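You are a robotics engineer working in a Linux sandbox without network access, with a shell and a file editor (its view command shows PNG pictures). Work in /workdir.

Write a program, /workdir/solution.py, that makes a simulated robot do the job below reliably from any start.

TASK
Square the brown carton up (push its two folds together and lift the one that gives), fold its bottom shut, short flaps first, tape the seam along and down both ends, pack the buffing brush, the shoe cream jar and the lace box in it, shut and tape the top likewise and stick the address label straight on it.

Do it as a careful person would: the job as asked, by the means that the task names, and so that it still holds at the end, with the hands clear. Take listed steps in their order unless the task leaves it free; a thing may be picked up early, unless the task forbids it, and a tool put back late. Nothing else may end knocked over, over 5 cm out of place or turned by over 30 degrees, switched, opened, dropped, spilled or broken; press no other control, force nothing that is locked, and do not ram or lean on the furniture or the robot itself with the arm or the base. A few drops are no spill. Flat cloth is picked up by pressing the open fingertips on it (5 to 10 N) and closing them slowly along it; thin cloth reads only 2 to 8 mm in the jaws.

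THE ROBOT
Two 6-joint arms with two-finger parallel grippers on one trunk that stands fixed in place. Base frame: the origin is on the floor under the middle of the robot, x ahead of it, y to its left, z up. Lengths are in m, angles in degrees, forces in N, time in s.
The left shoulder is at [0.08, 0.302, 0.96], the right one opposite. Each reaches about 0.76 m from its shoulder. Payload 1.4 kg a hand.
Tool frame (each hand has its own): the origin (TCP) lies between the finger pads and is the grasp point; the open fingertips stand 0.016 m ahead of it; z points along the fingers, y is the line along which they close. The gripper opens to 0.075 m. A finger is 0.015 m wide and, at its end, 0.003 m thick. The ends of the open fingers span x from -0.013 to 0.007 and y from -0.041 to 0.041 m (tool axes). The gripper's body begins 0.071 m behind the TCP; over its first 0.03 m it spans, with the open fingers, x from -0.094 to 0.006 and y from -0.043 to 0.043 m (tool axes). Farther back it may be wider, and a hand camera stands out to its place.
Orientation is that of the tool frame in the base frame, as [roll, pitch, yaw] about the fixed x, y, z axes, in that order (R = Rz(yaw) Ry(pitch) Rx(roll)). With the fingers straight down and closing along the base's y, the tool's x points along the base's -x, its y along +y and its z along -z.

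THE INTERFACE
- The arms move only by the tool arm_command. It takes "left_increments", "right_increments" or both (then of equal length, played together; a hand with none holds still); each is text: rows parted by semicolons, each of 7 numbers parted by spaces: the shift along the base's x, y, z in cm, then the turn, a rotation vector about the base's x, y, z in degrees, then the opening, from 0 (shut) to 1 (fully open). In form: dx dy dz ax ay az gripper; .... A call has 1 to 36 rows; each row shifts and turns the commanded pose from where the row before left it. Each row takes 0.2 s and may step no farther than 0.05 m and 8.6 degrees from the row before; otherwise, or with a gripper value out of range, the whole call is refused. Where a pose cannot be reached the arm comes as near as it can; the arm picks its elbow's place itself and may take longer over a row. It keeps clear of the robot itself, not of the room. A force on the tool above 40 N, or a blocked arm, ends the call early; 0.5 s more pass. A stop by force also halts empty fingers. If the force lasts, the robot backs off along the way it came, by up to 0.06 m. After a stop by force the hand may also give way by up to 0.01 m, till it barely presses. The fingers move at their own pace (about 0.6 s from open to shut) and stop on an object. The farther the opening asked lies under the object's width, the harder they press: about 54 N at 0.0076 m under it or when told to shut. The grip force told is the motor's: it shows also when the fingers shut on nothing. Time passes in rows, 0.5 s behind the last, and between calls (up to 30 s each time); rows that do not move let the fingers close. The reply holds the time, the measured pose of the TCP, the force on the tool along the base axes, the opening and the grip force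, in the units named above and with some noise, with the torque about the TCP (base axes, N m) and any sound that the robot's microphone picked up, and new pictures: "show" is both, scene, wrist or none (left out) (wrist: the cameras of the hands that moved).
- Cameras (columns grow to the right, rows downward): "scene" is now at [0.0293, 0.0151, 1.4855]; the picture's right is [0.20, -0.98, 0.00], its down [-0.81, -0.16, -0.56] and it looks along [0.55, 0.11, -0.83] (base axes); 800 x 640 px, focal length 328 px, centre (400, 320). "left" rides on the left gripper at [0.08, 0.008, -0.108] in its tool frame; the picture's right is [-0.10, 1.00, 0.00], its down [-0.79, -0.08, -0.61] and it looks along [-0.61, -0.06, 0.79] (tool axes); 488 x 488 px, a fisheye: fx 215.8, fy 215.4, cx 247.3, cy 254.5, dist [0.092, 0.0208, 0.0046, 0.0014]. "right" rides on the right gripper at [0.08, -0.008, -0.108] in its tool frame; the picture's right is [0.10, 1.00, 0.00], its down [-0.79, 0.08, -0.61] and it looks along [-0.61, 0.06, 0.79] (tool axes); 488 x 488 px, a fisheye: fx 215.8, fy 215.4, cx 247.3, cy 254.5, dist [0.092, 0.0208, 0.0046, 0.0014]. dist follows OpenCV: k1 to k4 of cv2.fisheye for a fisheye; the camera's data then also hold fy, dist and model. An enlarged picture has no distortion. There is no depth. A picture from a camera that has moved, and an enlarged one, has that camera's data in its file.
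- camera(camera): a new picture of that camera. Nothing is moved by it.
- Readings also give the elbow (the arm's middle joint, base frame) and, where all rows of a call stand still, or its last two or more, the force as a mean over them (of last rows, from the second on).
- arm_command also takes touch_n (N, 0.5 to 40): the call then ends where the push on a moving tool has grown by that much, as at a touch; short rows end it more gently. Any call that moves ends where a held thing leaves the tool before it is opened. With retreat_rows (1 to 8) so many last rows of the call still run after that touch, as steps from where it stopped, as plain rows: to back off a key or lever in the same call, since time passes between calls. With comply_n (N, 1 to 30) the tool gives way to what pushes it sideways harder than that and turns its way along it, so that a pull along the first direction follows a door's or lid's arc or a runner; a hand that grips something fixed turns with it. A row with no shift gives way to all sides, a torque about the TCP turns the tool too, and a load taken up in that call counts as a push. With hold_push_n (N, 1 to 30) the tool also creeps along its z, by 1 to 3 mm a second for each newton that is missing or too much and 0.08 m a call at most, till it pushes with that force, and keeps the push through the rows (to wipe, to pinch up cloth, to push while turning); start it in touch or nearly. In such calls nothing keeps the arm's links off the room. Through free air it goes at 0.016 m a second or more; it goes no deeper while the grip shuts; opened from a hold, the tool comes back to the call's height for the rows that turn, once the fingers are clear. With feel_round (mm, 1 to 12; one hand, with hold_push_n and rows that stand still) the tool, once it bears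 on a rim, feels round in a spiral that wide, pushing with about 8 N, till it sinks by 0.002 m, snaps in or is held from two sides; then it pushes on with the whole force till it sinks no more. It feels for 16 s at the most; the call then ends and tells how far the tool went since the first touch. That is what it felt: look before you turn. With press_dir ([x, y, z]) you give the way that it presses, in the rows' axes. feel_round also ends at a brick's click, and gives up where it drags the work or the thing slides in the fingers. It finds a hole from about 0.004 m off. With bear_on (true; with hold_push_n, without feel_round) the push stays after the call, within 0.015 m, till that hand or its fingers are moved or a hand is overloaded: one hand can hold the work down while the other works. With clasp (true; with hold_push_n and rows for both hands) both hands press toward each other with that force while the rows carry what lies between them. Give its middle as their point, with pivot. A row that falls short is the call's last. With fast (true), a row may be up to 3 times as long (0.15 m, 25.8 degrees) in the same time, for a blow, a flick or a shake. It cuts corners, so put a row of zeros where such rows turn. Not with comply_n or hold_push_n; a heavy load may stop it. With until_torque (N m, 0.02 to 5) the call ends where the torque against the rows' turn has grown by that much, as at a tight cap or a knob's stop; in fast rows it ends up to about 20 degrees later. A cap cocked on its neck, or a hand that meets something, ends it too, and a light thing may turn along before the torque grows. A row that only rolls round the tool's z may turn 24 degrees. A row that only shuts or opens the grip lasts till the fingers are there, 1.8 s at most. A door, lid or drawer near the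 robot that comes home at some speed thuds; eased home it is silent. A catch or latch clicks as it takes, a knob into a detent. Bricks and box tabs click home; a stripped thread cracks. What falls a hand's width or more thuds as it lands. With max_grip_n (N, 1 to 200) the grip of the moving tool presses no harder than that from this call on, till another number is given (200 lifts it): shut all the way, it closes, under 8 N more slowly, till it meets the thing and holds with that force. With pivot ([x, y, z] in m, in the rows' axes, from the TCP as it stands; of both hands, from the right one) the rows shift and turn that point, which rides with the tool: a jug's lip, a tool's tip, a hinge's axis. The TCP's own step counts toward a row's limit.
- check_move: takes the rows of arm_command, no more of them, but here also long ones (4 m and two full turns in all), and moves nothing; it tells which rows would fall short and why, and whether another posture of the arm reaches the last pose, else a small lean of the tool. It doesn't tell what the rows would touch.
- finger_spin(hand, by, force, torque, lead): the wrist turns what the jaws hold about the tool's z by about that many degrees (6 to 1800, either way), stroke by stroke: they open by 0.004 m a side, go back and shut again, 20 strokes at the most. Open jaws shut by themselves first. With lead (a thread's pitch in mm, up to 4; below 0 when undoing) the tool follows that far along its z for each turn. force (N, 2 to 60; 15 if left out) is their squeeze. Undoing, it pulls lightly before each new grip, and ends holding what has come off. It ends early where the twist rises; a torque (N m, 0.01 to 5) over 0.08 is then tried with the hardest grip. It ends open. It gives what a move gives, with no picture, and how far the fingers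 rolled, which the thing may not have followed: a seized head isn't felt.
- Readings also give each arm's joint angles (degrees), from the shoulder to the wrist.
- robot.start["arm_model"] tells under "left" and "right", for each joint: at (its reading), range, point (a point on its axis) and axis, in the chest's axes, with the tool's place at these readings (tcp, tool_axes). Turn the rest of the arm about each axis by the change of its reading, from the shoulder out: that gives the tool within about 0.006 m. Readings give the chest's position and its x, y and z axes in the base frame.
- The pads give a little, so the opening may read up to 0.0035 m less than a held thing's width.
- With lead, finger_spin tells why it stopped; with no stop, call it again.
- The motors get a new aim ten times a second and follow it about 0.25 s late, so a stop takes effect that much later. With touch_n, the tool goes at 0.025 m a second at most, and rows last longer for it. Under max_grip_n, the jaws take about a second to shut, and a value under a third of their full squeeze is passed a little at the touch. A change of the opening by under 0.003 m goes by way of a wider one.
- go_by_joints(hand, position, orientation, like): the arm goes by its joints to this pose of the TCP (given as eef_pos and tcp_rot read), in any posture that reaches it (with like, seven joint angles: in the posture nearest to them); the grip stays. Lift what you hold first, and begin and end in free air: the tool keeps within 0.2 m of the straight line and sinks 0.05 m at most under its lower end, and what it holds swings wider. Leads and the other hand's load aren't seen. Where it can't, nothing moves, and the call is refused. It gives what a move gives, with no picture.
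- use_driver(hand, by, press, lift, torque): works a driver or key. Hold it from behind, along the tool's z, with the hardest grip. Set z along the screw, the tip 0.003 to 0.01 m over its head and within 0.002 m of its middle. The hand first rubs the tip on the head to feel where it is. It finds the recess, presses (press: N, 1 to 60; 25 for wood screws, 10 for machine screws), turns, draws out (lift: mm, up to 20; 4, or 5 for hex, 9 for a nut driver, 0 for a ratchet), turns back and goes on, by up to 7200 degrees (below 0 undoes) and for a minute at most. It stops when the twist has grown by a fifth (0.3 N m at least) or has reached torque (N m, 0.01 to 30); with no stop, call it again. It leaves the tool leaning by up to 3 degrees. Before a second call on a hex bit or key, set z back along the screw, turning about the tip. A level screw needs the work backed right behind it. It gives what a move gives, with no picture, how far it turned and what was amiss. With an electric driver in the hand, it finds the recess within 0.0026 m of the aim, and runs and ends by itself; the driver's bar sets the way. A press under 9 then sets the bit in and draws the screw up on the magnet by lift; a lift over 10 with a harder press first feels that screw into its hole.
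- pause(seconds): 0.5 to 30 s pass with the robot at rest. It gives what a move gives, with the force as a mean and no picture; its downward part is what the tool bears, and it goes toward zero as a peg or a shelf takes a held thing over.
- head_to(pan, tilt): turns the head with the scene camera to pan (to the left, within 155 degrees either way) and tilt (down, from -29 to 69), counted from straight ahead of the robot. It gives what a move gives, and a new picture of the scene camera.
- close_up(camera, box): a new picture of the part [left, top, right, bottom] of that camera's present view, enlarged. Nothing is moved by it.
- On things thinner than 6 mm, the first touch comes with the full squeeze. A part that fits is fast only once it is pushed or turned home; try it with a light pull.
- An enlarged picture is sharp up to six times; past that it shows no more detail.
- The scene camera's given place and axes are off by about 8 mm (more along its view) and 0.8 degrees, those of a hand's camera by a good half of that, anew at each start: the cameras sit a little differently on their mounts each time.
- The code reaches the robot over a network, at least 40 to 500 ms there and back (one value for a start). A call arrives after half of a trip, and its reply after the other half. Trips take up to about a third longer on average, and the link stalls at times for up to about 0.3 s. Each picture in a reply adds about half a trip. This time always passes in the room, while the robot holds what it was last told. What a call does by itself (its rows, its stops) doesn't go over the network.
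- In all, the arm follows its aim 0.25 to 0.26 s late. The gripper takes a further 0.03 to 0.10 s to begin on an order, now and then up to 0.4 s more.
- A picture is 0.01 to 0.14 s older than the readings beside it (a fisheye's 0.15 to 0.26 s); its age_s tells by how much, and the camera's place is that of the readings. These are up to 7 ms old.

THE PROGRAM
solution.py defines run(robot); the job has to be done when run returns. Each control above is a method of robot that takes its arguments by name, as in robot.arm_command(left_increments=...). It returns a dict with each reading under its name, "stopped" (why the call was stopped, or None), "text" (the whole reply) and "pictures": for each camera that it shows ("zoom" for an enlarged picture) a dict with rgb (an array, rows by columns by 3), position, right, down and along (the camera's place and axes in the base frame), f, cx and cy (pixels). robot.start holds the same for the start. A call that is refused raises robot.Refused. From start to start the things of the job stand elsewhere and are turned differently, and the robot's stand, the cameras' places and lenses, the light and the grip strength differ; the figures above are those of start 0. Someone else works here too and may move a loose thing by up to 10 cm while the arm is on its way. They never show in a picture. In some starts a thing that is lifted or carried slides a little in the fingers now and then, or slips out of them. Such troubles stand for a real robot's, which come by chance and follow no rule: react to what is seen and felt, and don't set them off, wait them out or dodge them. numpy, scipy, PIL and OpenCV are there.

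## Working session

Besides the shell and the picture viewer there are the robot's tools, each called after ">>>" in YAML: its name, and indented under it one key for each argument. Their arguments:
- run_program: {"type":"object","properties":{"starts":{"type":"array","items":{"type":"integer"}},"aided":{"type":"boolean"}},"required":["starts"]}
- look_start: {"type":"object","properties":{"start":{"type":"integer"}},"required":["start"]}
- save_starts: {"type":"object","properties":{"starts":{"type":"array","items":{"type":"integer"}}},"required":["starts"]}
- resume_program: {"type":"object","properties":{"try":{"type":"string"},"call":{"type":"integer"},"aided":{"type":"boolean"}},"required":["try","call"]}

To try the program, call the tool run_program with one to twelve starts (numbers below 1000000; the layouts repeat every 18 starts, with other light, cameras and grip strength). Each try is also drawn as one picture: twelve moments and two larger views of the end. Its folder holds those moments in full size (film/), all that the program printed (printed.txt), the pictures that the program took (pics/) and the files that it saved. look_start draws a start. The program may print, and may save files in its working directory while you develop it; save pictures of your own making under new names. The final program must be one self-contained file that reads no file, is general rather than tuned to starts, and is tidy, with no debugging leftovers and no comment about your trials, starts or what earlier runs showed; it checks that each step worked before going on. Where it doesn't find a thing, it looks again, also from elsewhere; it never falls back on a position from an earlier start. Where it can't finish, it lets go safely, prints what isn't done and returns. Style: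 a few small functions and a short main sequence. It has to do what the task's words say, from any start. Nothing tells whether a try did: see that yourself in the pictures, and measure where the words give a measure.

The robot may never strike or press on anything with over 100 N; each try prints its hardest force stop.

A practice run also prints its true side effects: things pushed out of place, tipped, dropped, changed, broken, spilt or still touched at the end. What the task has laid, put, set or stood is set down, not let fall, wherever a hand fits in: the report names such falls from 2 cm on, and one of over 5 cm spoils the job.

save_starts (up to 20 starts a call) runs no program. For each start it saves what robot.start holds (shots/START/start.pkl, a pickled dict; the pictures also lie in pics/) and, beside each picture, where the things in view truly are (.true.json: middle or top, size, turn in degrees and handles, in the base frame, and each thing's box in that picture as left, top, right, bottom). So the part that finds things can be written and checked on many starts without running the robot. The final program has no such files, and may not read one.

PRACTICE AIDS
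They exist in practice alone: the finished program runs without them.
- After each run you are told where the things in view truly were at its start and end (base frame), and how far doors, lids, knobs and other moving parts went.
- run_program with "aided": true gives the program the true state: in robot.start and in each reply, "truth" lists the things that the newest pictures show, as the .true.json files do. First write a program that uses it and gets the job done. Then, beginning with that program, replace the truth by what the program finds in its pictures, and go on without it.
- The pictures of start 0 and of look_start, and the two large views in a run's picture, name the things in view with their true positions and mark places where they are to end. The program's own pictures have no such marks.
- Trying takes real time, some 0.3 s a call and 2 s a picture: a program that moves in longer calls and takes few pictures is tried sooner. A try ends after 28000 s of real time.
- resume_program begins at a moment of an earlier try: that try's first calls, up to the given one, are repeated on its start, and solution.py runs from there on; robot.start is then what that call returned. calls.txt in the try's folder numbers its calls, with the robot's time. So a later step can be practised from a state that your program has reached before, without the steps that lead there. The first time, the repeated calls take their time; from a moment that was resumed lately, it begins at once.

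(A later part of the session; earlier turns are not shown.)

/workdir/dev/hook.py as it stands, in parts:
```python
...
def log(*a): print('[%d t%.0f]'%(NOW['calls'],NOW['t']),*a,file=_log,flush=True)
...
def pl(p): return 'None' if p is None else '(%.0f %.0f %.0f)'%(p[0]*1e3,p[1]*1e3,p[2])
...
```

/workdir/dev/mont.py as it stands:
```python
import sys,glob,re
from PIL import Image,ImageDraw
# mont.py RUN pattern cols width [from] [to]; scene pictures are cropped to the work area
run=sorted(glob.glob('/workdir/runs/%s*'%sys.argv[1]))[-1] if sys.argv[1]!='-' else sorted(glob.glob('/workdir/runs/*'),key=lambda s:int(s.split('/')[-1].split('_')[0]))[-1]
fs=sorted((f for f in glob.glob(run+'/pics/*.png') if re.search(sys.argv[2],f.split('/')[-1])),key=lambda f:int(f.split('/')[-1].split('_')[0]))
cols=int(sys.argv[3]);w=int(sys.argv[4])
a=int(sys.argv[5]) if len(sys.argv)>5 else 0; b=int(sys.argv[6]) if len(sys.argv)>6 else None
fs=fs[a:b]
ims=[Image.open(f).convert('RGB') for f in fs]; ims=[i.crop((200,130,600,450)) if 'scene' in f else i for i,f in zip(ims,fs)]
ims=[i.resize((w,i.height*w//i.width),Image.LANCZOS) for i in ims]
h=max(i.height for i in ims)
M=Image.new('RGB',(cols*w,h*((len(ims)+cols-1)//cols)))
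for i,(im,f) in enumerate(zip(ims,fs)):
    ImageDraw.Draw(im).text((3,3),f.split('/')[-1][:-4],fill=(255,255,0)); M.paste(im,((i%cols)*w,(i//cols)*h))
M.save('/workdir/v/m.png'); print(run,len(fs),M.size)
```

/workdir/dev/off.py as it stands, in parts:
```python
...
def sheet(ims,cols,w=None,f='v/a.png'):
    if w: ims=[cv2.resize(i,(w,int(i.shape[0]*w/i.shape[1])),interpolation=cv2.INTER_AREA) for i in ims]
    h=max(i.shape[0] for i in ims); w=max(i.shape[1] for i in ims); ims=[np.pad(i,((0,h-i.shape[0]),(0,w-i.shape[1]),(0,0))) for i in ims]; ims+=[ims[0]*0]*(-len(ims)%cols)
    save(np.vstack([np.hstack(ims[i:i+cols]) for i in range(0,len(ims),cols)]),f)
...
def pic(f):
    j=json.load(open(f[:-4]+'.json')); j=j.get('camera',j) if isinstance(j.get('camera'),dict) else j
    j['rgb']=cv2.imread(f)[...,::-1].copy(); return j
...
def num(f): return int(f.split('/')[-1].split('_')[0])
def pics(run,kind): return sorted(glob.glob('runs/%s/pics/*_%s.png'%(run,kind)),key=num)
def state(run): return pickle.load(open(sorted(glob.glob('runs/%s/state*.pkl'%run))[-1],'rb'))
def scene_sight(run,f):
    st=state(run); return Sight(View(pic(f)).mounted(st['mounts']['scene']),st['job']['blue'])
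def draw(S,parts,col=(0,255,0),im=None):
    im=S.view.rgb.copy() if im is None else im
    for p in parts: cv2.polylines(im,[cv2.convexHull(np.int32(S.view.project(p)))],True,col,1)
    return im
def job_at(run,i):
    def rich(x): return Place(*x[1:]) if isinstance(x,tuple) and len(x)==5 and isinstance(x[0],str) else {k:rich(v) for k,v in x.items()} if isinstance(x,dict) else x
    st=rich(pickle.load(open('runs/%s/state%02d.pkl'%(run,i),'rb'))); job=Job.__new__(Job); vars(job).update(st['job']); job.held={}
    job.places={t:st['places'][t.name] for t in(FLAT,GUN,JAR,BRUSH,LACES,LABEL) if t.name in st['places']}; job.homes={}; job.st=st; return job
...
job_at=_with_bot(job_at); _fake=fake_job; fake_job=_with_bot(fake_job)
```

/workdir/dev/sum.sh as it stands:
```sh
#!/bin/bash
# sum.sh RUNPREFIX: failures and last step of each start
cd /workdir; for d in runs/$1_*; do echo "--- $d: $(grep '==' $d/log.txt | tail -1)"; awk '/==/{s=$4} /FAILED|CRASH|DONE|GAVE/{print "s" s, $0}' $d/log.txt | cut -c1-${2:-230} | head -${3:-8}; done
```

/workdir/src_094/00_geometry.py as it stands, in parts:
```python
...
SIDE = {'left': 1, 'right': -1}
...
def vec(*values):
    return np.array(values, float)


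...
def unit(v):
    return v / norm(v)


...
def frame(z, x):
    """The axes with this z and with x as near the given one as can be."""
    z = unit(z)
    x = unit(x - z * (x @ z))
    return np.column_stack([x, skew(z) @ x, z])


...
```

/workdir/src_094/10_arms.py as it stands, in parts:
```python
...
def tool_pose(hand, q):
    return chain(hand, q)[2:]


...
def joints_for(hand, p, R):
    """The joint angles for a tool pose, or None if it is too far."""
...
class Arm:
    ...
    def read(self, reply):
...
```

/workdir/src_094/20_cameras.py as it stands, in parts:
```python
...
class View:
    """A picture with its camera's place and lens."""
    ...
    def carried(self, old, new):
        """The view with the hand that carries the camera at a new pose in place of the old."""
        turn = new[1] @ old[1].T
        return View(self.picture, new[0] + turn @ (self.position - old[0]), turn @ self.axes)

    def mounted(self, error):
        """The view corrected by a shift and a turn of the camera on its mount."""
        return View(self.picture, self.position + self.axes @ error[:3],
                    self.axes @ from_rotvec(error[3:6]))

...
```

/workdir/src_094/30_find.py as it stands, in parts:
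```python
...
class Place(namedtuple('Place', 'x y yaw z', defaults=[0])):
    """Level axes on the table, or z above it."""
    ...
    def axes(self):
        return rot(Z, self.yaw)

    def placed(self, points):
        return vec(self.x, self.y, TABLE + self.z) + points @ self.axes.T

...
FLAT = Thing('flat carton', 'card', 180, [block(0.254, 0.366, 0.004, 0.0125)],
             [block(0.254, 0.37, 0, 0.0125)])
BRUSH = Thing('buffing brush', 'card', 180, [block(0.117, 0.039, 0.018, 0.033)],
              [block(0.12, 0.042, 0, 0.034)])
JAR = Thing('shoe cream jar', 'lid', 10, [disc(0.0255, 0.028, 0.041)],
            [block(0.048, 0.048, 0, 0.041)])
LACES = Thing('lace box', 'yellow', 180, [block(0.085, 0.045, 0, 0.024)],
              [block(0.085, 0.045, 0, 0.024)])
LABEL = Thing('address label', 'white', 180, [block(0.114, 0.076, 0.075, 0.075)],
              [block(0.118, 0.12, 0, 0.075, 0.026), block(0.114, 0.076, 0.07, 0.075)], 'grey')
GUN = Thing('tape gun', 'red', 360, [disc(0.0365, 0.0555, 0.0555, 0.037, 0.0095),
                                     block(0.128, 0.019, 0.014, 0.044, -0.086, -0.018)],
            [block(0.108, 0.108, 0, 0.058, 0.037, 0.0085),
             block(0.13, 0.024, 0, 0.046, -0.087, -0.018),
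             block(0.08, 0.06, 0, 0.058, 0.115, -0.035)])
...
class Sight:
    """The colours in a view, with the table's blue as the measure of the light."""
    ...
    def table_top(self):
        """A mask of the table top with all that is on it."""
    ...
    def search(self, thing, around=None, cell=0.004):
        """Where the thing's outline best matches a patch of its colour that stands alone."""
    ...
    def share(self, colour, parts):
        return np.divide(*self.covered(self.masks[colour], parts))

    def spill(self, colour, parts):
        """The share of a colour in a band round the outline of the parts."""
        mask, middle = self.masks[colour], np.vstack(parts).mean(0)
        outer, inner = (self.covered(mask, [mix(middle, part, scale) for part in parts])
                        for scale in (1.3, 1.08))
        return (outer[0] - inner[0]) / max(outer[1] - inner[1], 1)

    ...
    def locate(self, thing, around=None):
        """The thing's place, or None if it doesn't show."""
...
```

```bash
cd /workdir; dev/sum.sh 094 200 12; awk '/== 3 /{p=1} p' runs/094_start23/log.txt | cut -c1-170 | grep -v "back_off\|retire" | head -n 90
```

```text
--- runs/094_start18: [683 t1179] == 26 put the tape gun back real 2072
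s26 [710 t1229] DONE true (400 59 -1) z792 tilt 90 Kt:90 Kw:92 fb:90 ft:90 lb:90 lt:92 lw:88 rt:91 rw:88 true (359 64 180) z845 tilt 0 real 2141
--- runs/094_start19: [671 t1193] == 26 put the tape gun back real 2051
s26 [698 t1242] DONE true (369 -46 -3) z792 tilt 90 Kb:90 Kt:90 Kw:90 ft:90 lb:90 lt:91 lw:90 rt:90 rw:90 true (329 -40 177) z845 tilt 0 real 2122
--- runs/094_start20: [636 t1224] == 26 put the tape gun back real 2252
s26 [663 t1278] DONE true (367 -14 -2) z792 tilt 90 Kt:90 Kw:90 fb:90 ft:90 lb:90 lt:90 lw:90 rt:90 rw:90 true (327 -11 178) z845 tilt 0 real 2337
--- runs/094_start21: [718 t1251] == 26 put the tape gun back real 2193
s14 [382 t653] FAILED ('the carton has not turned',) [('_run_code', 88), ('<module>', 74), ('run', 2086), ('carry_out', 1972), ('tip_over', 1426)]
s24 [559 t1008] FAILED ('FORCED retry',) [('<module>', 74), ('run', 2086), ('carry_out', 1972), ('seal', 1801), ('tape', 1786), ('lay_tape', 2101)]
s26 [745 t1299] DONE true (401 7 -2) z792 tilt 90 Kt:90 Kw:90 ft:90 lt:90 lw:90 rb:90 rt:90 rw:90 true (357 13 178) z846 tilt 0 real 2261
--- runs/094_start23: [141 t217] == 3 make room on the left real 395
s3 [168 t246] FAILED ('the buffing brush is not between the fingers',) [('set_aside', 1152), ('shift', 1081), ('pick', 1029)]
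s3 [179 t260] FAILED ('the buffing brush is not between the fingers',) [('set_aside', 1152), ('shift', 1081), ('pick', 1029)]
s3 [193 t272] FAILED ('the buffing brush is out of reach',) [('set_aside', 1152), ('shift', 1081), ('pick', 1027), ('hover', 994)]
s3 [232 t315] FAILED ('the buffing brush is not between the fingers',) [('set_aside', 1152), ('shift', 1081), ('pick', 1029)]
s3 [243 t329] FAILED ('the buffing brush is not between the fingers',) [('set_aside', 1152), ('shift', 1081), ('pick', 1029)]
s3 [251 t337] FAILED ('the hand cannot reach down to the buffing brush',) [('set_aside', 1152), ('shift', 1081), ('pick', 1029)]
s3 [259 t344] FAILED ('the hand cannot reach down to the buffing brush',) [('set_aside', 1152), ('shift', 1081), ('pick', 1029)]
s3 [261 t346] FAILED ('the buffing brush cannot be picked up',) [('carry_out', 1972), ('make_room', 1158), ('set_aside', 1152), ('shift', 1081), ('pick', 1040)]
s3 [266 t350] FAILED ('a pose was out of reach',) [('back_off', 1934), ('move', 340), ('go', 331)]
s3 [274 t366] FAILED ('the hand cannot reach down to the buffing brush',) [('set_aside', 1152), ('shift', 1081), ('pick', 1029)]
s3 [282 t373] FAILED ('the hand cannot reach down to the buffing brush',) [('set_aside', 1152), ('shift', 1081), ('pick', 1029)]
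s3 [293 t386] FAILED ('the buffing brush is not between the fingers',) [('set_aside', 1152), ('shift', 1081), ('pick', 1029)]
--- runs/094_start24: [862 t1706] == 26 put the tape gun back real 2826
s12 [338 t707] FAILED ('FORCED retry',) [('<module>', 74), ('run', 2086), ('carry_out', 1972), ('seal', 1801), ('tape', 1786), ('lay_tape', 2101)]
s24 [663 t1362] FAILED ('stopped in row 10 (right hand): the held thing left the tool; the commanded pose is now the measured one',) [('__enter__', 141), ('gun_in_hand', 1765), ('go', 331)]
s26 [889 t1762] DONE true (400 -45 -1) z792 tilt 90 Kt:90 Kw:90 fb:90 ft:90 lb:90 lt:92 lw:90 rt:90 rw:90 true (363 -47 -180) z846 tilt 0 real 2910
--- runs/094_start25: [715 t1229] == 26 put the tape gun back real 2181
s24 [559 t994] FAILED ('FORCED retry',) [('<module>', 74), ('run', 2086), ('carry_out', 1972), ('seal', 1801), ('tape', 1786), ('lay_tape', 2101)]
s26 [740 t1276] FAILED ('the tape gun is not where it was put',) [('<module>', 74), ('run', 2086), ('carry_out', 1972), ('put_gun_back', 1899), ('move_gun', 1164)]
s26 [774 t1320] DONE true (364 -25 -3) z792 tilt 90 Kt:90 Kw:90 ft:90 lt:90 lw:90 rt:90 rw:90 true (322 -22 177) z845 tilt 0 real 2307
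--- runs/094_start28: [412 t667] == 13 turn it straight real 1281
s12 [274 t484] FAILED ('FORCED retry',) [('<module>', 74), ('run', 2086), ('carry_out', 1972), ('seal', 1801), ('tape', 1786), ('lay_tape', 2101)]
s13 [413 t667] FAILED ('the right arm cannot reach so far',) [('together', 344), ('go', 330), ('_command', 2057), ('command', 276), ('solve', 267)]
s13 [421 t676] FAILED ('the right arm cannot reach so far',) [('together', 344), ('go', 330), ('_command', 2057), ('command', 276), ('solve', 267)]
s13 [429 t683] FAILED ('the right arm cannot reach so far',) [('together', 344), ('go', 330), ('_command', 2057), ('command', 276), ('solve', 267)]
s13 [437 t690] FAILED ('the right arm cannot reach so far',) [('together', 344), ('go', 330), ('_command', 2057), ('command', 276), ('solve', 267)]
s13 [444 t696] GAVE UP
--- runs/094_start29: [800 t1327] == 26 put the tape gun back real 2366
s12 [365 t592] FAILED ('the right arm cannot reach so far',) [('gun_in_hand', 1773), ('go', 330), ('_command', 2057), ('command', 276), ('solve', 267)]
s26 [827 t1374] DONE true (365 -42 -5) z792 tilt 90 Kt:90 Kw:90 fb:90 ft:90 lb:90 lt:91 lw:90 rt:90 rw:90 true (327 -40 174) z845 tilt 0 real 2430
--- runs/094_start31: [711 t1320] == 26 put the tape gun back real 2216
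s24 [554 t1067] FAILED ('FORCED retry',) [('<module>', 74), ('run', 2086), ('carry_out', 1972), ('seal', 1801), ('tape', 1786), ('lay_tape', 2101)]
s26 [738 t1370] DONE true (375 -50 -4) z792 tilt 90 Kt:90 Kw:90 ft:90 lt:92 lw:90 rb:90 rt:90 rw:90 true (334 -45 177) z845 tilt 0 real 2290
--- runs/094_start32: [762 t1270] == 26 put the tape gun back real 2392
s3 [164 t244] FAILED ('stopped in row 1 (left hand): the force on the tool passed its limit at 40 N (the readings are from after the stop); the commanded pose is now the m [('release', 1063), ('move',
s24 [602 t1038] FAILED ('FORCED retry',) [('<module>', 74), ('run', 2086), ('carry_out', 1972), ('seal', 1801), ('tape', 1786), ('lay_tape', 2101)]
s26 [789 t1317] DONE true (395 -46 -4) z792 tilt 90 Kt:90 Kw:93 ft:90 lt:92 lw:87 rb:90 rt:92 rw:87 true (352 -41 176) z845 tilt 0 real 2470
--- runs/094_start35: [742 t1452] == 26 put the tape gun back real 2615
s1 [118 t210] FAILED ('stopped in row 5 (right hand): the held thing left the tool; the commanded pose is now the measured one',) [('put', 1070), ('move', 340), ('go', 331)]
s24 [583 t1177] FAILED ('FORCED retry',) [('<module>', 74), ('run', 2086), ('carry_out', 1972), ('seal', 1801), ('tape', 1786), ('lay_tape', 2101)]
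s26 [769 t1505] DONE true (366 -41 -5) z792 tilt 90 Kt:90 Kw:90 ft:90 lt:90 lw:90 rb:90 rt:90 rw:90 true (325 -36 172) z846 tilt 0 real 2695
[141 t217] == 3 make room on the left real 395
[142 t220]       . hover:995 l 427 238 854 lag 2 -0 2 g68
[143 t221]       . hover:996 l 426 238 819 lag 3 -0 2 g68
[144 t222]       . look_down:983 l 429 237 820 lag -0 1 1 g68
[146 t223]   locate buffing brush wrist (440 125 5) 0.97 0.01 true (484 306 -156) z757 tilt 0
[147 t224]       . hover:1003 l 431 237 855 lag -2 1 1 g68
[148 t226]       . hover:995 l 441 125 855 lag -2 -0 1 g68
[149 t226]       . hover:996 l 439 126 820 lag 0 -1 1 g68
[150 t227]       . look_down:983 l 439 125 819 lag 1 -0 2 g68
[152 t228]   locate buffing brush wrist (431 87 -34) 0.97 0.02 true (484 306 -156) z757 tilt 0
[153 t229]       . hover:1003 l 439 125 853 lag 0 0 3 g68
[154 t231]       . hover:995 l 429 89 852 lag 1 -2 4 g68
[155 t232]       . hover:996 l 429 88 818 lag 1 -1 3 g68
[156 t233]       . look_down:983 l 429 88 819 lag 1 -1 2 g68
[158 t234]   locate buffing brush wrist (448 135 -15) 0.99 0.00 true (484 306 -156) z757 tilt 0
[159 t235]       . hover:1003 l 431 86 853 lag -1 0 3 g68
[160 t237]       . hover:995 l 445 136 850 lag 3 -1 6 g68
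[161 t237]       . hover:996 l 445 137 817 lag 3 -2 4 g68
[162 t238]       . look_down:983 l 446 137 818 lag 1 -2 3 g68
[164 t239]   locate buffing brush wrist (447 138 -12) 1.00 0.00 true (484 306 -156) z757 tilt 0
[165 t241]       . take:1011 l 451 136 765 lag -4 2 -4 g68
[166 t242]       . take:1012 l 451 136 765 lag -4 2 -4 g68
[167 t245]       . take:1014 l 452 132 765 lag -4 6 -4 g0
[168 t246] FAILED ('the buffing brush is not between the fingers',) [('set_aside', 1152), ('shift', 1081), ('pick', 1029)]
[169 t248]       . pick:1036 l 453 132 766 lag -1 -0 -1 g68
[170 t249]       . pick:1037 l 447 139 854 lag -0 -1 2 g68
[171 t250]       . hover:995 l 447 139 854 lag -0 -1 2 g68
[172 t251]       . hover:996 l 446 140 819 lag 1 -2 2 g68
[173 t252]       . look_down:983 l 446 139 819 lag 1 -1 2 g68
[175 t252]   locate buffing brush wrist (456 138 -14) 1.00 0.00 true (484 306 -156) z757 tilt 0
[176 t254]       . take:1011 l 458 138 766 lag -2 0 -5 g68
[177 t255]       . take:1012 l 460 136 765 lag -4 2 -4 g68
[178 t259]       . take:1014 l 462 133 765 lag -6 5 -4 g0
[179 t260] FAILED ('the buffing brush is not between the fingers',) [('set_aside', 1152), ('shift', 1081), ('pick', 1029)]
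[180 t261]       . pick:1036 l 463 133 766 lag -1 -0 -1 g68
[181 t262]       . pick:1037 l 456 138 854 lag 0 -0 2 g68
[182 t263]       . hover:995 l 456 138 854 lag 0 -0 2 g68
[183 t264]       . hover:996 l 455 139 819 lag 1 -1 2 g68
[184 t264]       . look_down:983 l 455 139 819 lag 1 -1 2 g68
[186 t266]   locate buffing brush wrist (449 108 14) 0.95 0.03 true (484 306 -156) z757 tilt 0
[187 t267]       . hover:1003 l 457 139 853 lag -1 -1 3 g68
[188 t269]       . hover:995 l 448 108 854 lag 1 -0 2 g68
[189 t269]       . hover:996 l 446 108 819 lag 3 -1 2 g68
[190 t270]       . look_down:983 l 449 109 819 lag 0 -2 2 g68
[192 t271]   locate buffing brush wrist (404 48 79) 0.97 0.00 true (484 306 -156) z757 tilt 0
[193 t272]       . hover:1003 l 451 108 853 lag -2 -0 3 g68
[193 t272] FAILED ('the buffing brush is out of reach',) [('set_aside', 1152), ('shift', 1081), ('pick', 1027), ('hover', 994)]
[193 t272]  l 451 108 853 lag -2 -0 3 | r 287 -332 973 lag 2 0 2
[194 t272] true (521 29 -16) z742 tilt 0 Kw:178
[201 t285]       . hover:995 l 405 49 862 lag -1 -0 -6 g68
[202 t286]       . hover:996 l 403 49 826 lag 1 -1 -5 g68
[203 t286]       . look_down:983 l 404 49 822 lag 0 -0 -1 g68
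[205 t288]   locate buffing brush wrist (445 94 54) 0.98 0.00 true (484 306 -156) z757 tilt 0
[206 t288]       . hover:1003 l 405 48 855 lag -1 0 1 g68
[207 t290]       . hover:995 l 447 94 858 lag -2 -0 -2 g68
[208 t291]       . hover:996 l 446 93 821 lag -1 0 -0 g68
[210 t292]   locate buffing brush wrist (537 95 -86) 0.98 0.01 true (484 306 -156) z757 tilt 0
[211 t293]       . hover:1003 l 446 94 850 lag -1 -1 6 g68
[212 t295]       . hover:995 l 535 96 851 lag 2 -1 5 g68
[213 t296]       . hover:996 l 539 95 825 lag -2 0 -4 g68
[214 t296]       . look_down:983 l 536 96 818 lag 1 -1 3 g68
[216 t298]   locate buffing brush wrist (464 113 81) 0.98 0.01 true (484 306 -156) z757 tilt 0
[217 t299]       . hover:1003 l 537 97 847 lag -1 -1 9 g68
[218 t300]       . hover:995 l 464 114 850 lag -0 -1 6 g68
[219 t301]       . hover:996 l 465 114 821 lag -1 -1 0 g68
[220 t302]       . look_down:983 l 464 112 819 lag 0 1 2 g68
[222 t303]   locate buffing brush wrist (446 115 72) 1.00 0.00 true (484 306 -156) z757 tilt 0
[223 t304]       . hover:1003 l 463 112 850 lag 1 1 6 g68
[224 t305]       . hover:995 l 447 114 855 lag -1 0 1 g68
[225 t306]       . hover:996 l 443 115 817 lag 3 -0 4 g68
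[226 t306]       . look_down:983 l 445 114 818 lag 1 1 3 g68
[228 t307]   locate buffing brush wrist (460 110 76) 0.99 0.00 true (484 306 -156) z757 tilt 0
[229 t309]       . take:1011 l 457 110 766 lag 2 0 -5 g68
[230 t310]       . take:1012 l 458 109 766 lag 1 1 -5 g68
[231 t314]       . take:1014 l 462 107 766 lag -3 3 -5 g0
[232 t315] FAILED ('the buffing brush is not between the fingers',) [('set_aside', 1152), ('shift', 1081), ('pick', 1029)]
[233 t317]       . pick:1036 l 459 109 767 lag 3 -2 -1 g68
[234 t318]       . pick:1037 l 459 110 859 lag 0 -0 -3 g68
[235 t319]       . hover:995 l 459 110 859 lag 1 -0 -3 g68
[236 t320]       . hover:996 l 461 110 830 lag -2 -0 -9 g68
[237 t320]       . look_down:983 l 458 111 820 lag 2 -1 1 g68
[239 t321]   locate buffing brush wrist (459 110 72) 0.99 0.00 true (484 306 -156) z757 tilt 0
[240 t323]       . take:1011 l 460 112 778 lag -2 -2 -17 g68
[241 t324]       . take:1012 l 459 108 765 lag -0 2 -4 g68
[242 t328]       . take:1014 l 458 105 765 lag 0 5 -4 g0
[243 t329] FAILED ('the buffing brush is not between the fingers',) [('set_aside', 1152), ('shift', 1081), ('pick', 1029)]
[244 t330]       . pick:1036 l 457 107 769 lag 2 -1 -4 g68
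[245 t331]       . pick:1037 l 457 110 858 lag 1 0 -2 g68
[246 t332]       . hover:995 l 457 110 858 lag 1 0 -2 g68
[247 t333]       . hover:996 l 459 110 827 lag -0 0 -6 g68
```

```bash
cd /workdir; python3 dev/mont.py 094_start23 '_left' 6 300 14 32
```

```text
/workdir/runs/094_start23 18 (1800, 900)
```

View /workdir/v/m.png

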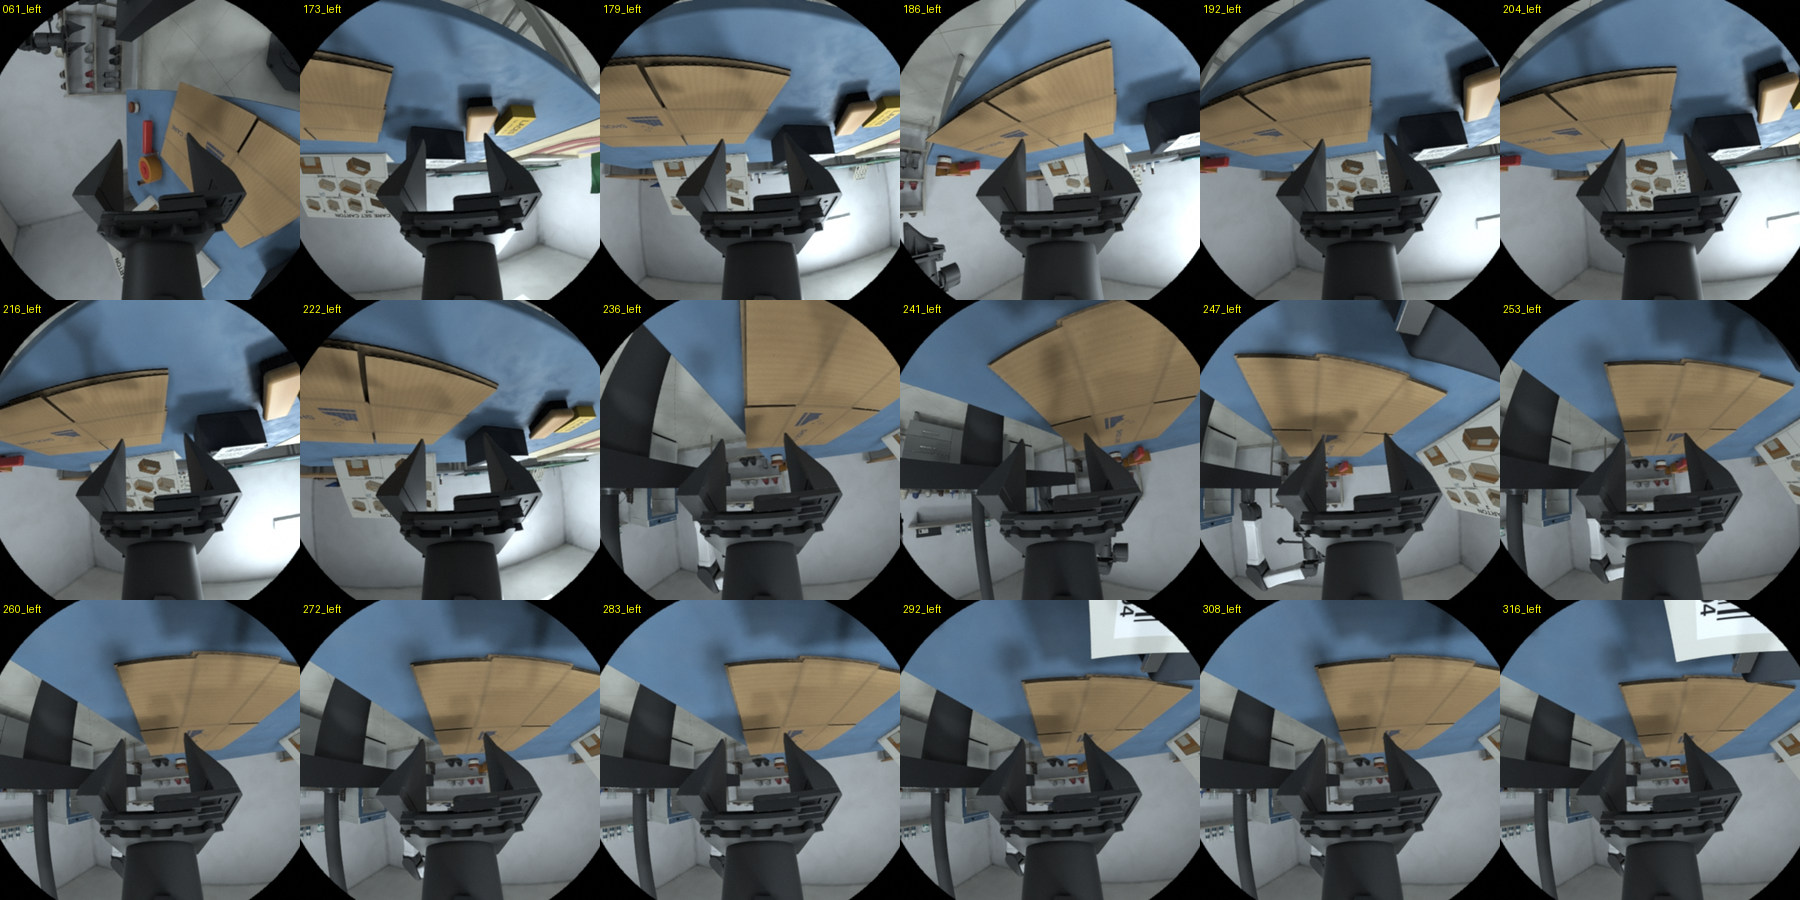

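```bash
cd /workdir; cat > /tmp/b1.py <<'E'
exec(open('/workdir/dev/off.py').read())
run='094_start23'; job=job_at(run,3); st=job.st
def wrist(f,hand='left'):
    P=pic(f); return P
f='runs/%s/pics/173_left.png'%run; P=pic(f); print({k:v for k,v in P.items() if k!='rgb'})
a=st['arms']['left']; v=View(P)
# tool pose from the camera's nominal mount
Rm=np.column_stack([unit(vec(-0.10,1,0)),unit(vec(-0.79,-0.08,-0.61)),unit(vec(-0.61,-0.06,0.79))]); R=v.axes@np.linalg.inv(Rm); R=frame(R[:,2],R[:,0]); p=v.position-R@vec(0.08,0.008,-0.108)
q=joints_for('left',p,R); p2,R2=tool_pose('left',q+a['error'][:6]); v=v.carried((p,R),(p2+a['error'][6:],R2)).mounted(st['mounts']['left'])
S=Sight(v); print(S.search(BRUSH,job.places[BRUSH]),S.locate(BRUSH,job.places[BRUSH]))
true=Place(.484,.306,24); parts=[true.placed(BRUSH.parts[0])]
print({c:round(S.share(c,parts),2) for c in S.masks})
ims=[draw(S,parts)]+[np.uint8(np.dstack([m]*3)*255) for m in (S.masks['card'],S.table_top(),S.masks['white'])]
sheet(ims,4)
E
python3 /tmp/b1.py
```

```text
{'position': [0.3039, 0.1935, 0.8462], 'right': [-0.3154, 0.9433, 0.1038], 'down': [0.2511, -0.0225, 0.9677], 'along': [0.9151, 0.3312, -0.2297], 'f': 215.8, 'cx': 247.3, 'cy': 254.5, 'fy': 215.4, 'dist': [0.092, 0.0208, 0.0046, 0.0014], 'model': 'fisheye', 'age_s': 0.248}
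Place(x=np.float64(0.4320000000000003), y=np.float64(0.1380000000000008), yaw=-10, z=0) Place(x=np.float64(0.43912500000000027), y=np.float64(0.12450000000000078), yaw=np.float64(6.25), z=0)
{'table': np.float64(0.01), 'white': np.float64(0.38), 'card': np.float64(0.81), 'tape': np.float64(0.0), 'red': np.float64(0.0), 'carton': np.float64(0.81), 'lit': np.float64(0.58), 'grey': np.float64(0.11), 'lid': np.float64(0.0), 'yellow': np.float64(0.38)}
```

View /workdir/v/a.png

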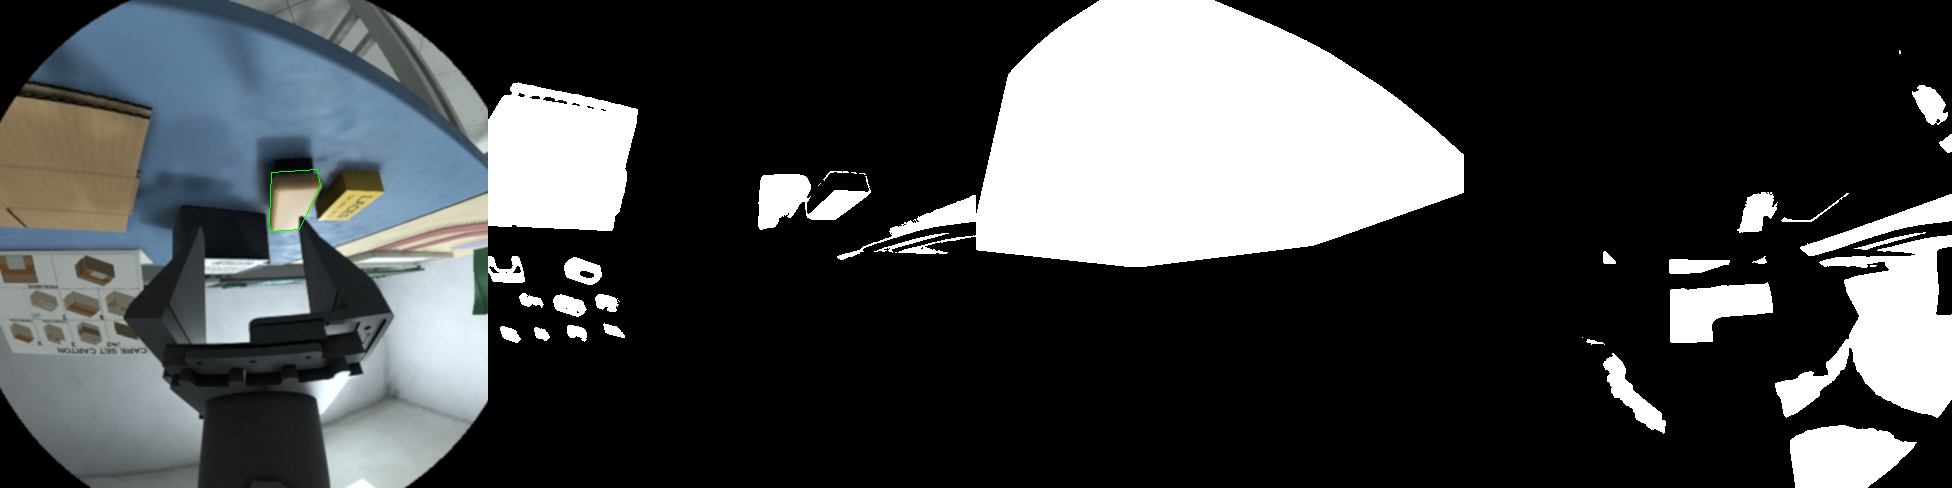

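```bash
cd /workdir; head -n 3 runs/094_start23/calls.txt | cut -c1-150; grep -n "camera" runs/094_start23/calls.txt | sed -n '28,32p' | cut -c1-150; cat >> dev/off.py <<'E'
import re
def calls_of(run): return open('runs/%s/calls.txt'%run).read().split('\n')
def zoom_at(run,call): return pics(run,'zoom')[sum(1 for c in calls_of(run)[:call] if 'close_up' in c)-1]
def wrist_sight(run,call):
    C=calls_of(run); hand='left' if 'left' in C[call-1] else 'right'; st=state(run); s=SIDE[hand]
    fs=[f for f in pics(run,hand) if num(f)>0]; f=fs[sum(1 for c in C[:call] if 'camera' in c and hand in c and 'close_up' not in c and 'arm_command' not in c)-1]
    v=View(pic(f)); e=st['arms'][hand]['error']
    Rm=np.column_stack([unit(vec(-0.10*s,1,0)),unit(vec(-0.79,-0.08*s,-0.61)),unit(vec(-0.61,-0.06*s,0.79))]); R=v.axes@np.linalg.inv(Rm); R=frame(R[:,2],R[:,0]); p=v.position-R@vec(0.08,0.008*s,-0.108)
    q=joints_for(hand,p,R); p2,R2=tool_pose(hand,q+e[:6]); return Sight(v.carried((p,R),(p2+e[6:],R2)).mounted(st['mounts'][hand]))
THINGS={t.name:t for t in (FLAT,GUN,JAR,BRUSH,LACES,LABEL)}
E
cat > /tmp/b2.py <<'E'
exec(open('/workdir/dev/off.py').read())
R={}
for d in sorted(glob.glob('runs/09[34]_*')):
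    run=d[5:]
    for l in open(d+'/log.txt'):
        m=re.match(r'\[(\d+) t\d+\]   locate (.*?) (wrist)? \((\S+) (\S+) (\S+)\) (\S+) (\S+) true \((\S+) (\S+) (\S+)\)',l)
        if not m: 
            if '  locate' in l and 'None' in l: print(run,l.strip())
            continue
        th=THINGS[m[2]]; pl=Place(float(m[4])/1e3,float(m[5])/1e3,float(m[6])); err=np.hypot(float(m[4])-float(m[9]),float(m[5])-float(m[10]))
        S=wrist_sight(run,int(m[1])) if m[3] else scene_sight(run,zoom_at(run,int(m[1])))
        parts=[pl.placed(p) for p in th.parts]
        R.setdefault((th.name,m[3],err>30),[]).append((round(S.spill(th.colour,parts),2),round(S.share(th.colour,parts),2),round(err),run,m[1]))
for k,v in sorted(R.items(),key=str): print(k,len(v),'spill',np.percentile([x[0] for x in v],(0,10,50,90,100)).round(2),'err',np.percentile([x[2] for x in v],(50,90,100)).round(),max(v),min(v))
E
python3 /tmp/b2.py
```

```text
1 1.1 s pause
2 2.1 s pause
3 4.5 s arm_command
96:96 137.1 s camera
112:112 168.0 s camera
125:125 187.2 s camera
146:146 223.2 s camera
152:152 228.4 s camera
093_start11 [125 t196]   locate tape gun  None None true (486 -486 -105) z769 tilt 0
093_start12 [140 t239]   locate tape gun  None None true (487 -485 -105) z769 tilt 0
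093_start14 [141 t260]   locate tape gun  None None true (486 -488 -105) z769 tilt 0
093_start15 [140 t241]   locate tape gun  None None true (491 -488 -106) z769 tilt 0
093_start16 [125 t218]   locate tape gun  None None true (496 -482 -105) z769 tilt 0
093_start17 [140 t232]   locate tape gun  None None true (487 -488 -106) z769 tilt 0
093_start2 [125 t195]   locate tape gun  None None true (480 -483 -106) z769 tilt 0
093_start3 [141 t218]   locate tape gun  None None true (495 -482 -105) z769 tilt 0
093_start4 [125 t213]   locate tape gun  None None true (485 -490 -106) z769 tilt 0
093_start5 [140 t244]   locate tape gun  None None true (493 -484 -105) z769 tilt 0
093_start8 [140 t244]   locate tape gun  None None true (494 -481 -105) z769 tilt 0
093_start9 [125 t212]   locate tape gun  None None true (493 -479 -105) z769 tilt 0
094_start18 [140 t220]   locate tape gun  None None true (490 -460 -106) z769 tilt 0
094_start19 [141 t224]   locate tape gun  None None true (491 -486 -105) z769 tilt 0
094_start20 [125 t217]   locate tape gun  None None true (488 -486 -106) z769 tilt 0
094_start21 [140 t218]   locate tape gun  None None true (496 -481 -105) z769 tilt 0
094_start23 [137 t208]   locate tape gun  None None true (491 -480 -105) z769 tilt 0
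094_start24 [141 t263]   locate tape gun  None None true (483 -484 -105) z769 tilt 0
094_start24 [695 t1414]   locate tape gun  None None true (483 -481 -105) z769 tilt 0
094_start25 [138 t213]   locate tape gun  None None true (490 -482 -104) z769 tilt 0
094_start28 [124 t185]   locate tape gun  None None true (501 -486 -105) z769 tilt 0
094_start29 [125 t190]   locate tape gun  None None true (491 -481 -105) z769 tilt 0
094_start31 [125 t209]   locate tape gun  None None true (496 -487 -105) z769 tilt 0
094_start32 [140 t211]   locate tape gun  None None true (486 -491 -106) z769 tilt 0
094_start35 [144 t252]   locate tape gun  None None true (486 -490 -105) z769 tilt 0
('address label', None, np.False_) 68 spill [0.01 0.03 0.03 0.04 0.06] err [ 6. 10. 15.] (0.06, np.float64(0.96), 6, '093_start2', '105') (0.01, np.float64(0.84), 6, '094_start24', '105')
('buffing brush', 'wrist', np.False_) 53 spill [0.   0.   0.   0.99 1.  ] err [ 7. 12. 15.] (1.0, np.float64(1.0), 11, '093_start3', '500') (0.0, np.float64(0.0), 1, '093_start8', '149')
('buffing brush', 'wrist', np.True_) 23 spill [0. 0. 0. 0. 0.] err [201. 221. 270.] (0.0, np.float64(0.0), 270, '094_start23', '192') (0.0, np.float64(0.0), 170, '094_start23', '175')
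('buffing brush', None, np.False_) 48 spill [0.   0.   0.   0.   0.01] err [ 5. 11. 14.] (0.01, np.float64(0.99), 3, '093_start11', '104') (0.0, np.float64(0.0), 1, '094_start23', '103')
('lace box', 'wrist', np.False_) 30 spill [0.   0.   0.   0.   0.01] err [ 5. 11. 12.] (0.01, np.float64(0.0), 3, '093_start2', '455') (0.0, np.float64(0.0), 0, '094_start29', '591')
('lace box', None, np.False_) 48 spill [0.   0.   0.   0.   0.01] err [ 6. 12. 15.] (0.01, np.float64(0.99), 13, '093_start15', '105') (0.0, np.float64(0.93), 5, '093_start12', '104')
('shoe cream jar', 'wrist', np.False_) 37 spill [0.   0.   0.   0.02 0.11] err [ 5.  8. 10.] (0.11, np.float64(0.07), 6, '094_start19', '112') (0.0, np.float64(0.0), 0, '093_start11', '435')
('shoe cream jar', None, np.False_) 48 spill [ 0.  0. -0.  0.  0.] err [ 6. 10. 16.] (-0.0, np.float64(0.99), 10, '094_start21', '103') (0.0, np.float64(0.94), 4, '093_start4', '103')
('tape gun', 'wrist', np.False_) 108 spill [-0.47 -0.36 -0.11  0.11  0.52] err [ 6.  9. 16.] (0.52, np.float64(0.08), 3, '093_start14', '128') (-0.47, np.float64(0.92), 6, '093_start17', '710')
('tape gun', None, np.False_) 55 spill [-0.13 -0.1  -0.05 -0.04  0.  ] err [ 6. 11. 15.] (-0.0, np.float64(1.0), 2, '093_start11', '101') (-0.13, np.float64(0.96), 12, '094_start31', '101')
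```

```bash
cd /workdir; ls runs/094_start23/pics | head -n 14 | tr '\n' ' '; grep -c "camera" runs/094_start23/calls.txt; ls runs/094_start23/pics/*.png | grep -c "left\|right"; python3 - <<'E'
s=open('/workdir/dev/off.py').read()
i=s.index('def wrist_sight'); j=s.index("    v=View(pic(f)); e=")
s=s[:i]+'''def wrist_sight(run,call):
    C=calls_of(run); st=state(run); L=open('runs/%s/log.txt'%run).read()
    fs=[f for f in sorted(glob.glob('runs/%s/pics/*.png'%run),key=num)[3:] if 'zoom' not in f]
    f=fs[sum(1 for c in C[:call] if c.endswith(('camera','head_to')))-1]; hand=f[:-4].split('_')[-1]; s=SIDE[hand]
'''+s[j:]
open('/workdir/dev/off.py','w').write(s)
E
python3 /tmp/b2.py | grep -v "None None"
```

```text
000_left.json 000_left.png 000_right.json 000_right.png 000_scene.json 000_scene.png 006_scene.json 006_scene.png 007_zoom.json 007_zoom.png 008_zoom.json 008_zoom.png 009_zoom.json 009_zoom.png 57
55
('address label', None, np.False_) 68 spill [0.01 0.03 0.03 0.04 0.06] err [ 6. 10. 15.] (0.06, np.float64(0.96), 6, '093_start2', '105') (0.01, np.float64(0.84), 6, '094_start24', '105')
('buffing brush', 'wrist', np.False_) 53 spill [0.   0.   0.   0.05 0.13] err [ 7. 12. 15.] (0.13, np.float64(0.96), 8, '094_start32', '149') (-0.0, np.float64(0.96), 5, '094_start21', '149')
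('buffing brush', 'wrist', np.True_) 23 spill [0.23 0.24 0.41 0.59 0.7 ] err [201. 221. 270.] (0.7, np.float64(0.98), 218, '094_start23', '210') (0.23, np.float64(0.99), 210, '094_start23', '312')
('buffing brush', None, np.False_) 48 spill [0.   0.   0.   0.   0.01] err [ 5. 11. 14.] (0.01, np.float64(0.99), 3, '093_start11', '104') (0.0, np.float64(0.0), 1, '094_start23', '103')
('lace box', 'wrist', np.False_) 30 spill [0. 0. 0. 0. 0.] err [ 5. 11. 12.] (0.0, np.float64(1.0), 11, '094_start31', '150') (0.0, np.float64(0.97), 4, '093_start17', '490')
('lace box', None, np.False_) 48 spill [0.   0.   0.   0.   0.01] err [ 6. 12. 15.] (0.01, np.float64(0.99), 13, '093_start15', '105') (0.0, np.float64(0.93), 5, '093_start12', '104')
('shoe cream jar', 'wrist', np.False_) 37 spill [0.   0.   0.   0.   0.02] err [ 5.  8. 10.] (0.02, np.float64(0.95), 4, '094_start19', '440') (0.0, np.float64(0.68), 3, '094_start25', '111')
('shoe cream jar', None, np.False_) 48 spill [ 0.  0. -0.  0.  0.] err [ 6. 10. 16.] (-0.0, np.float64(0.99), 10, '094_start21', '103') (0.0, np.float64(0.94), 4, '093_start4', '103')
('tape gun', 'wrist', np.False_) 108 spill [-0.6  -0.4  -0.06 -0.04  0.  ] err [ 6.  9. 16.] (-0.0, np.float64(0.81), 8, '093_start9', '278') (-0.6, np.float64(0.92), 4, '093_start4', '112')
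('tape gun', None, np.False_) 55 spill [-0.13 -0.1  -0.05 -0.04  0.  ] err [ 6. 11. 15.] (-0.0, np.float64(1.0), 2, '093_start11', '101') (-0.13, np.float64(0.96), 12, '094_start31', '101')
```

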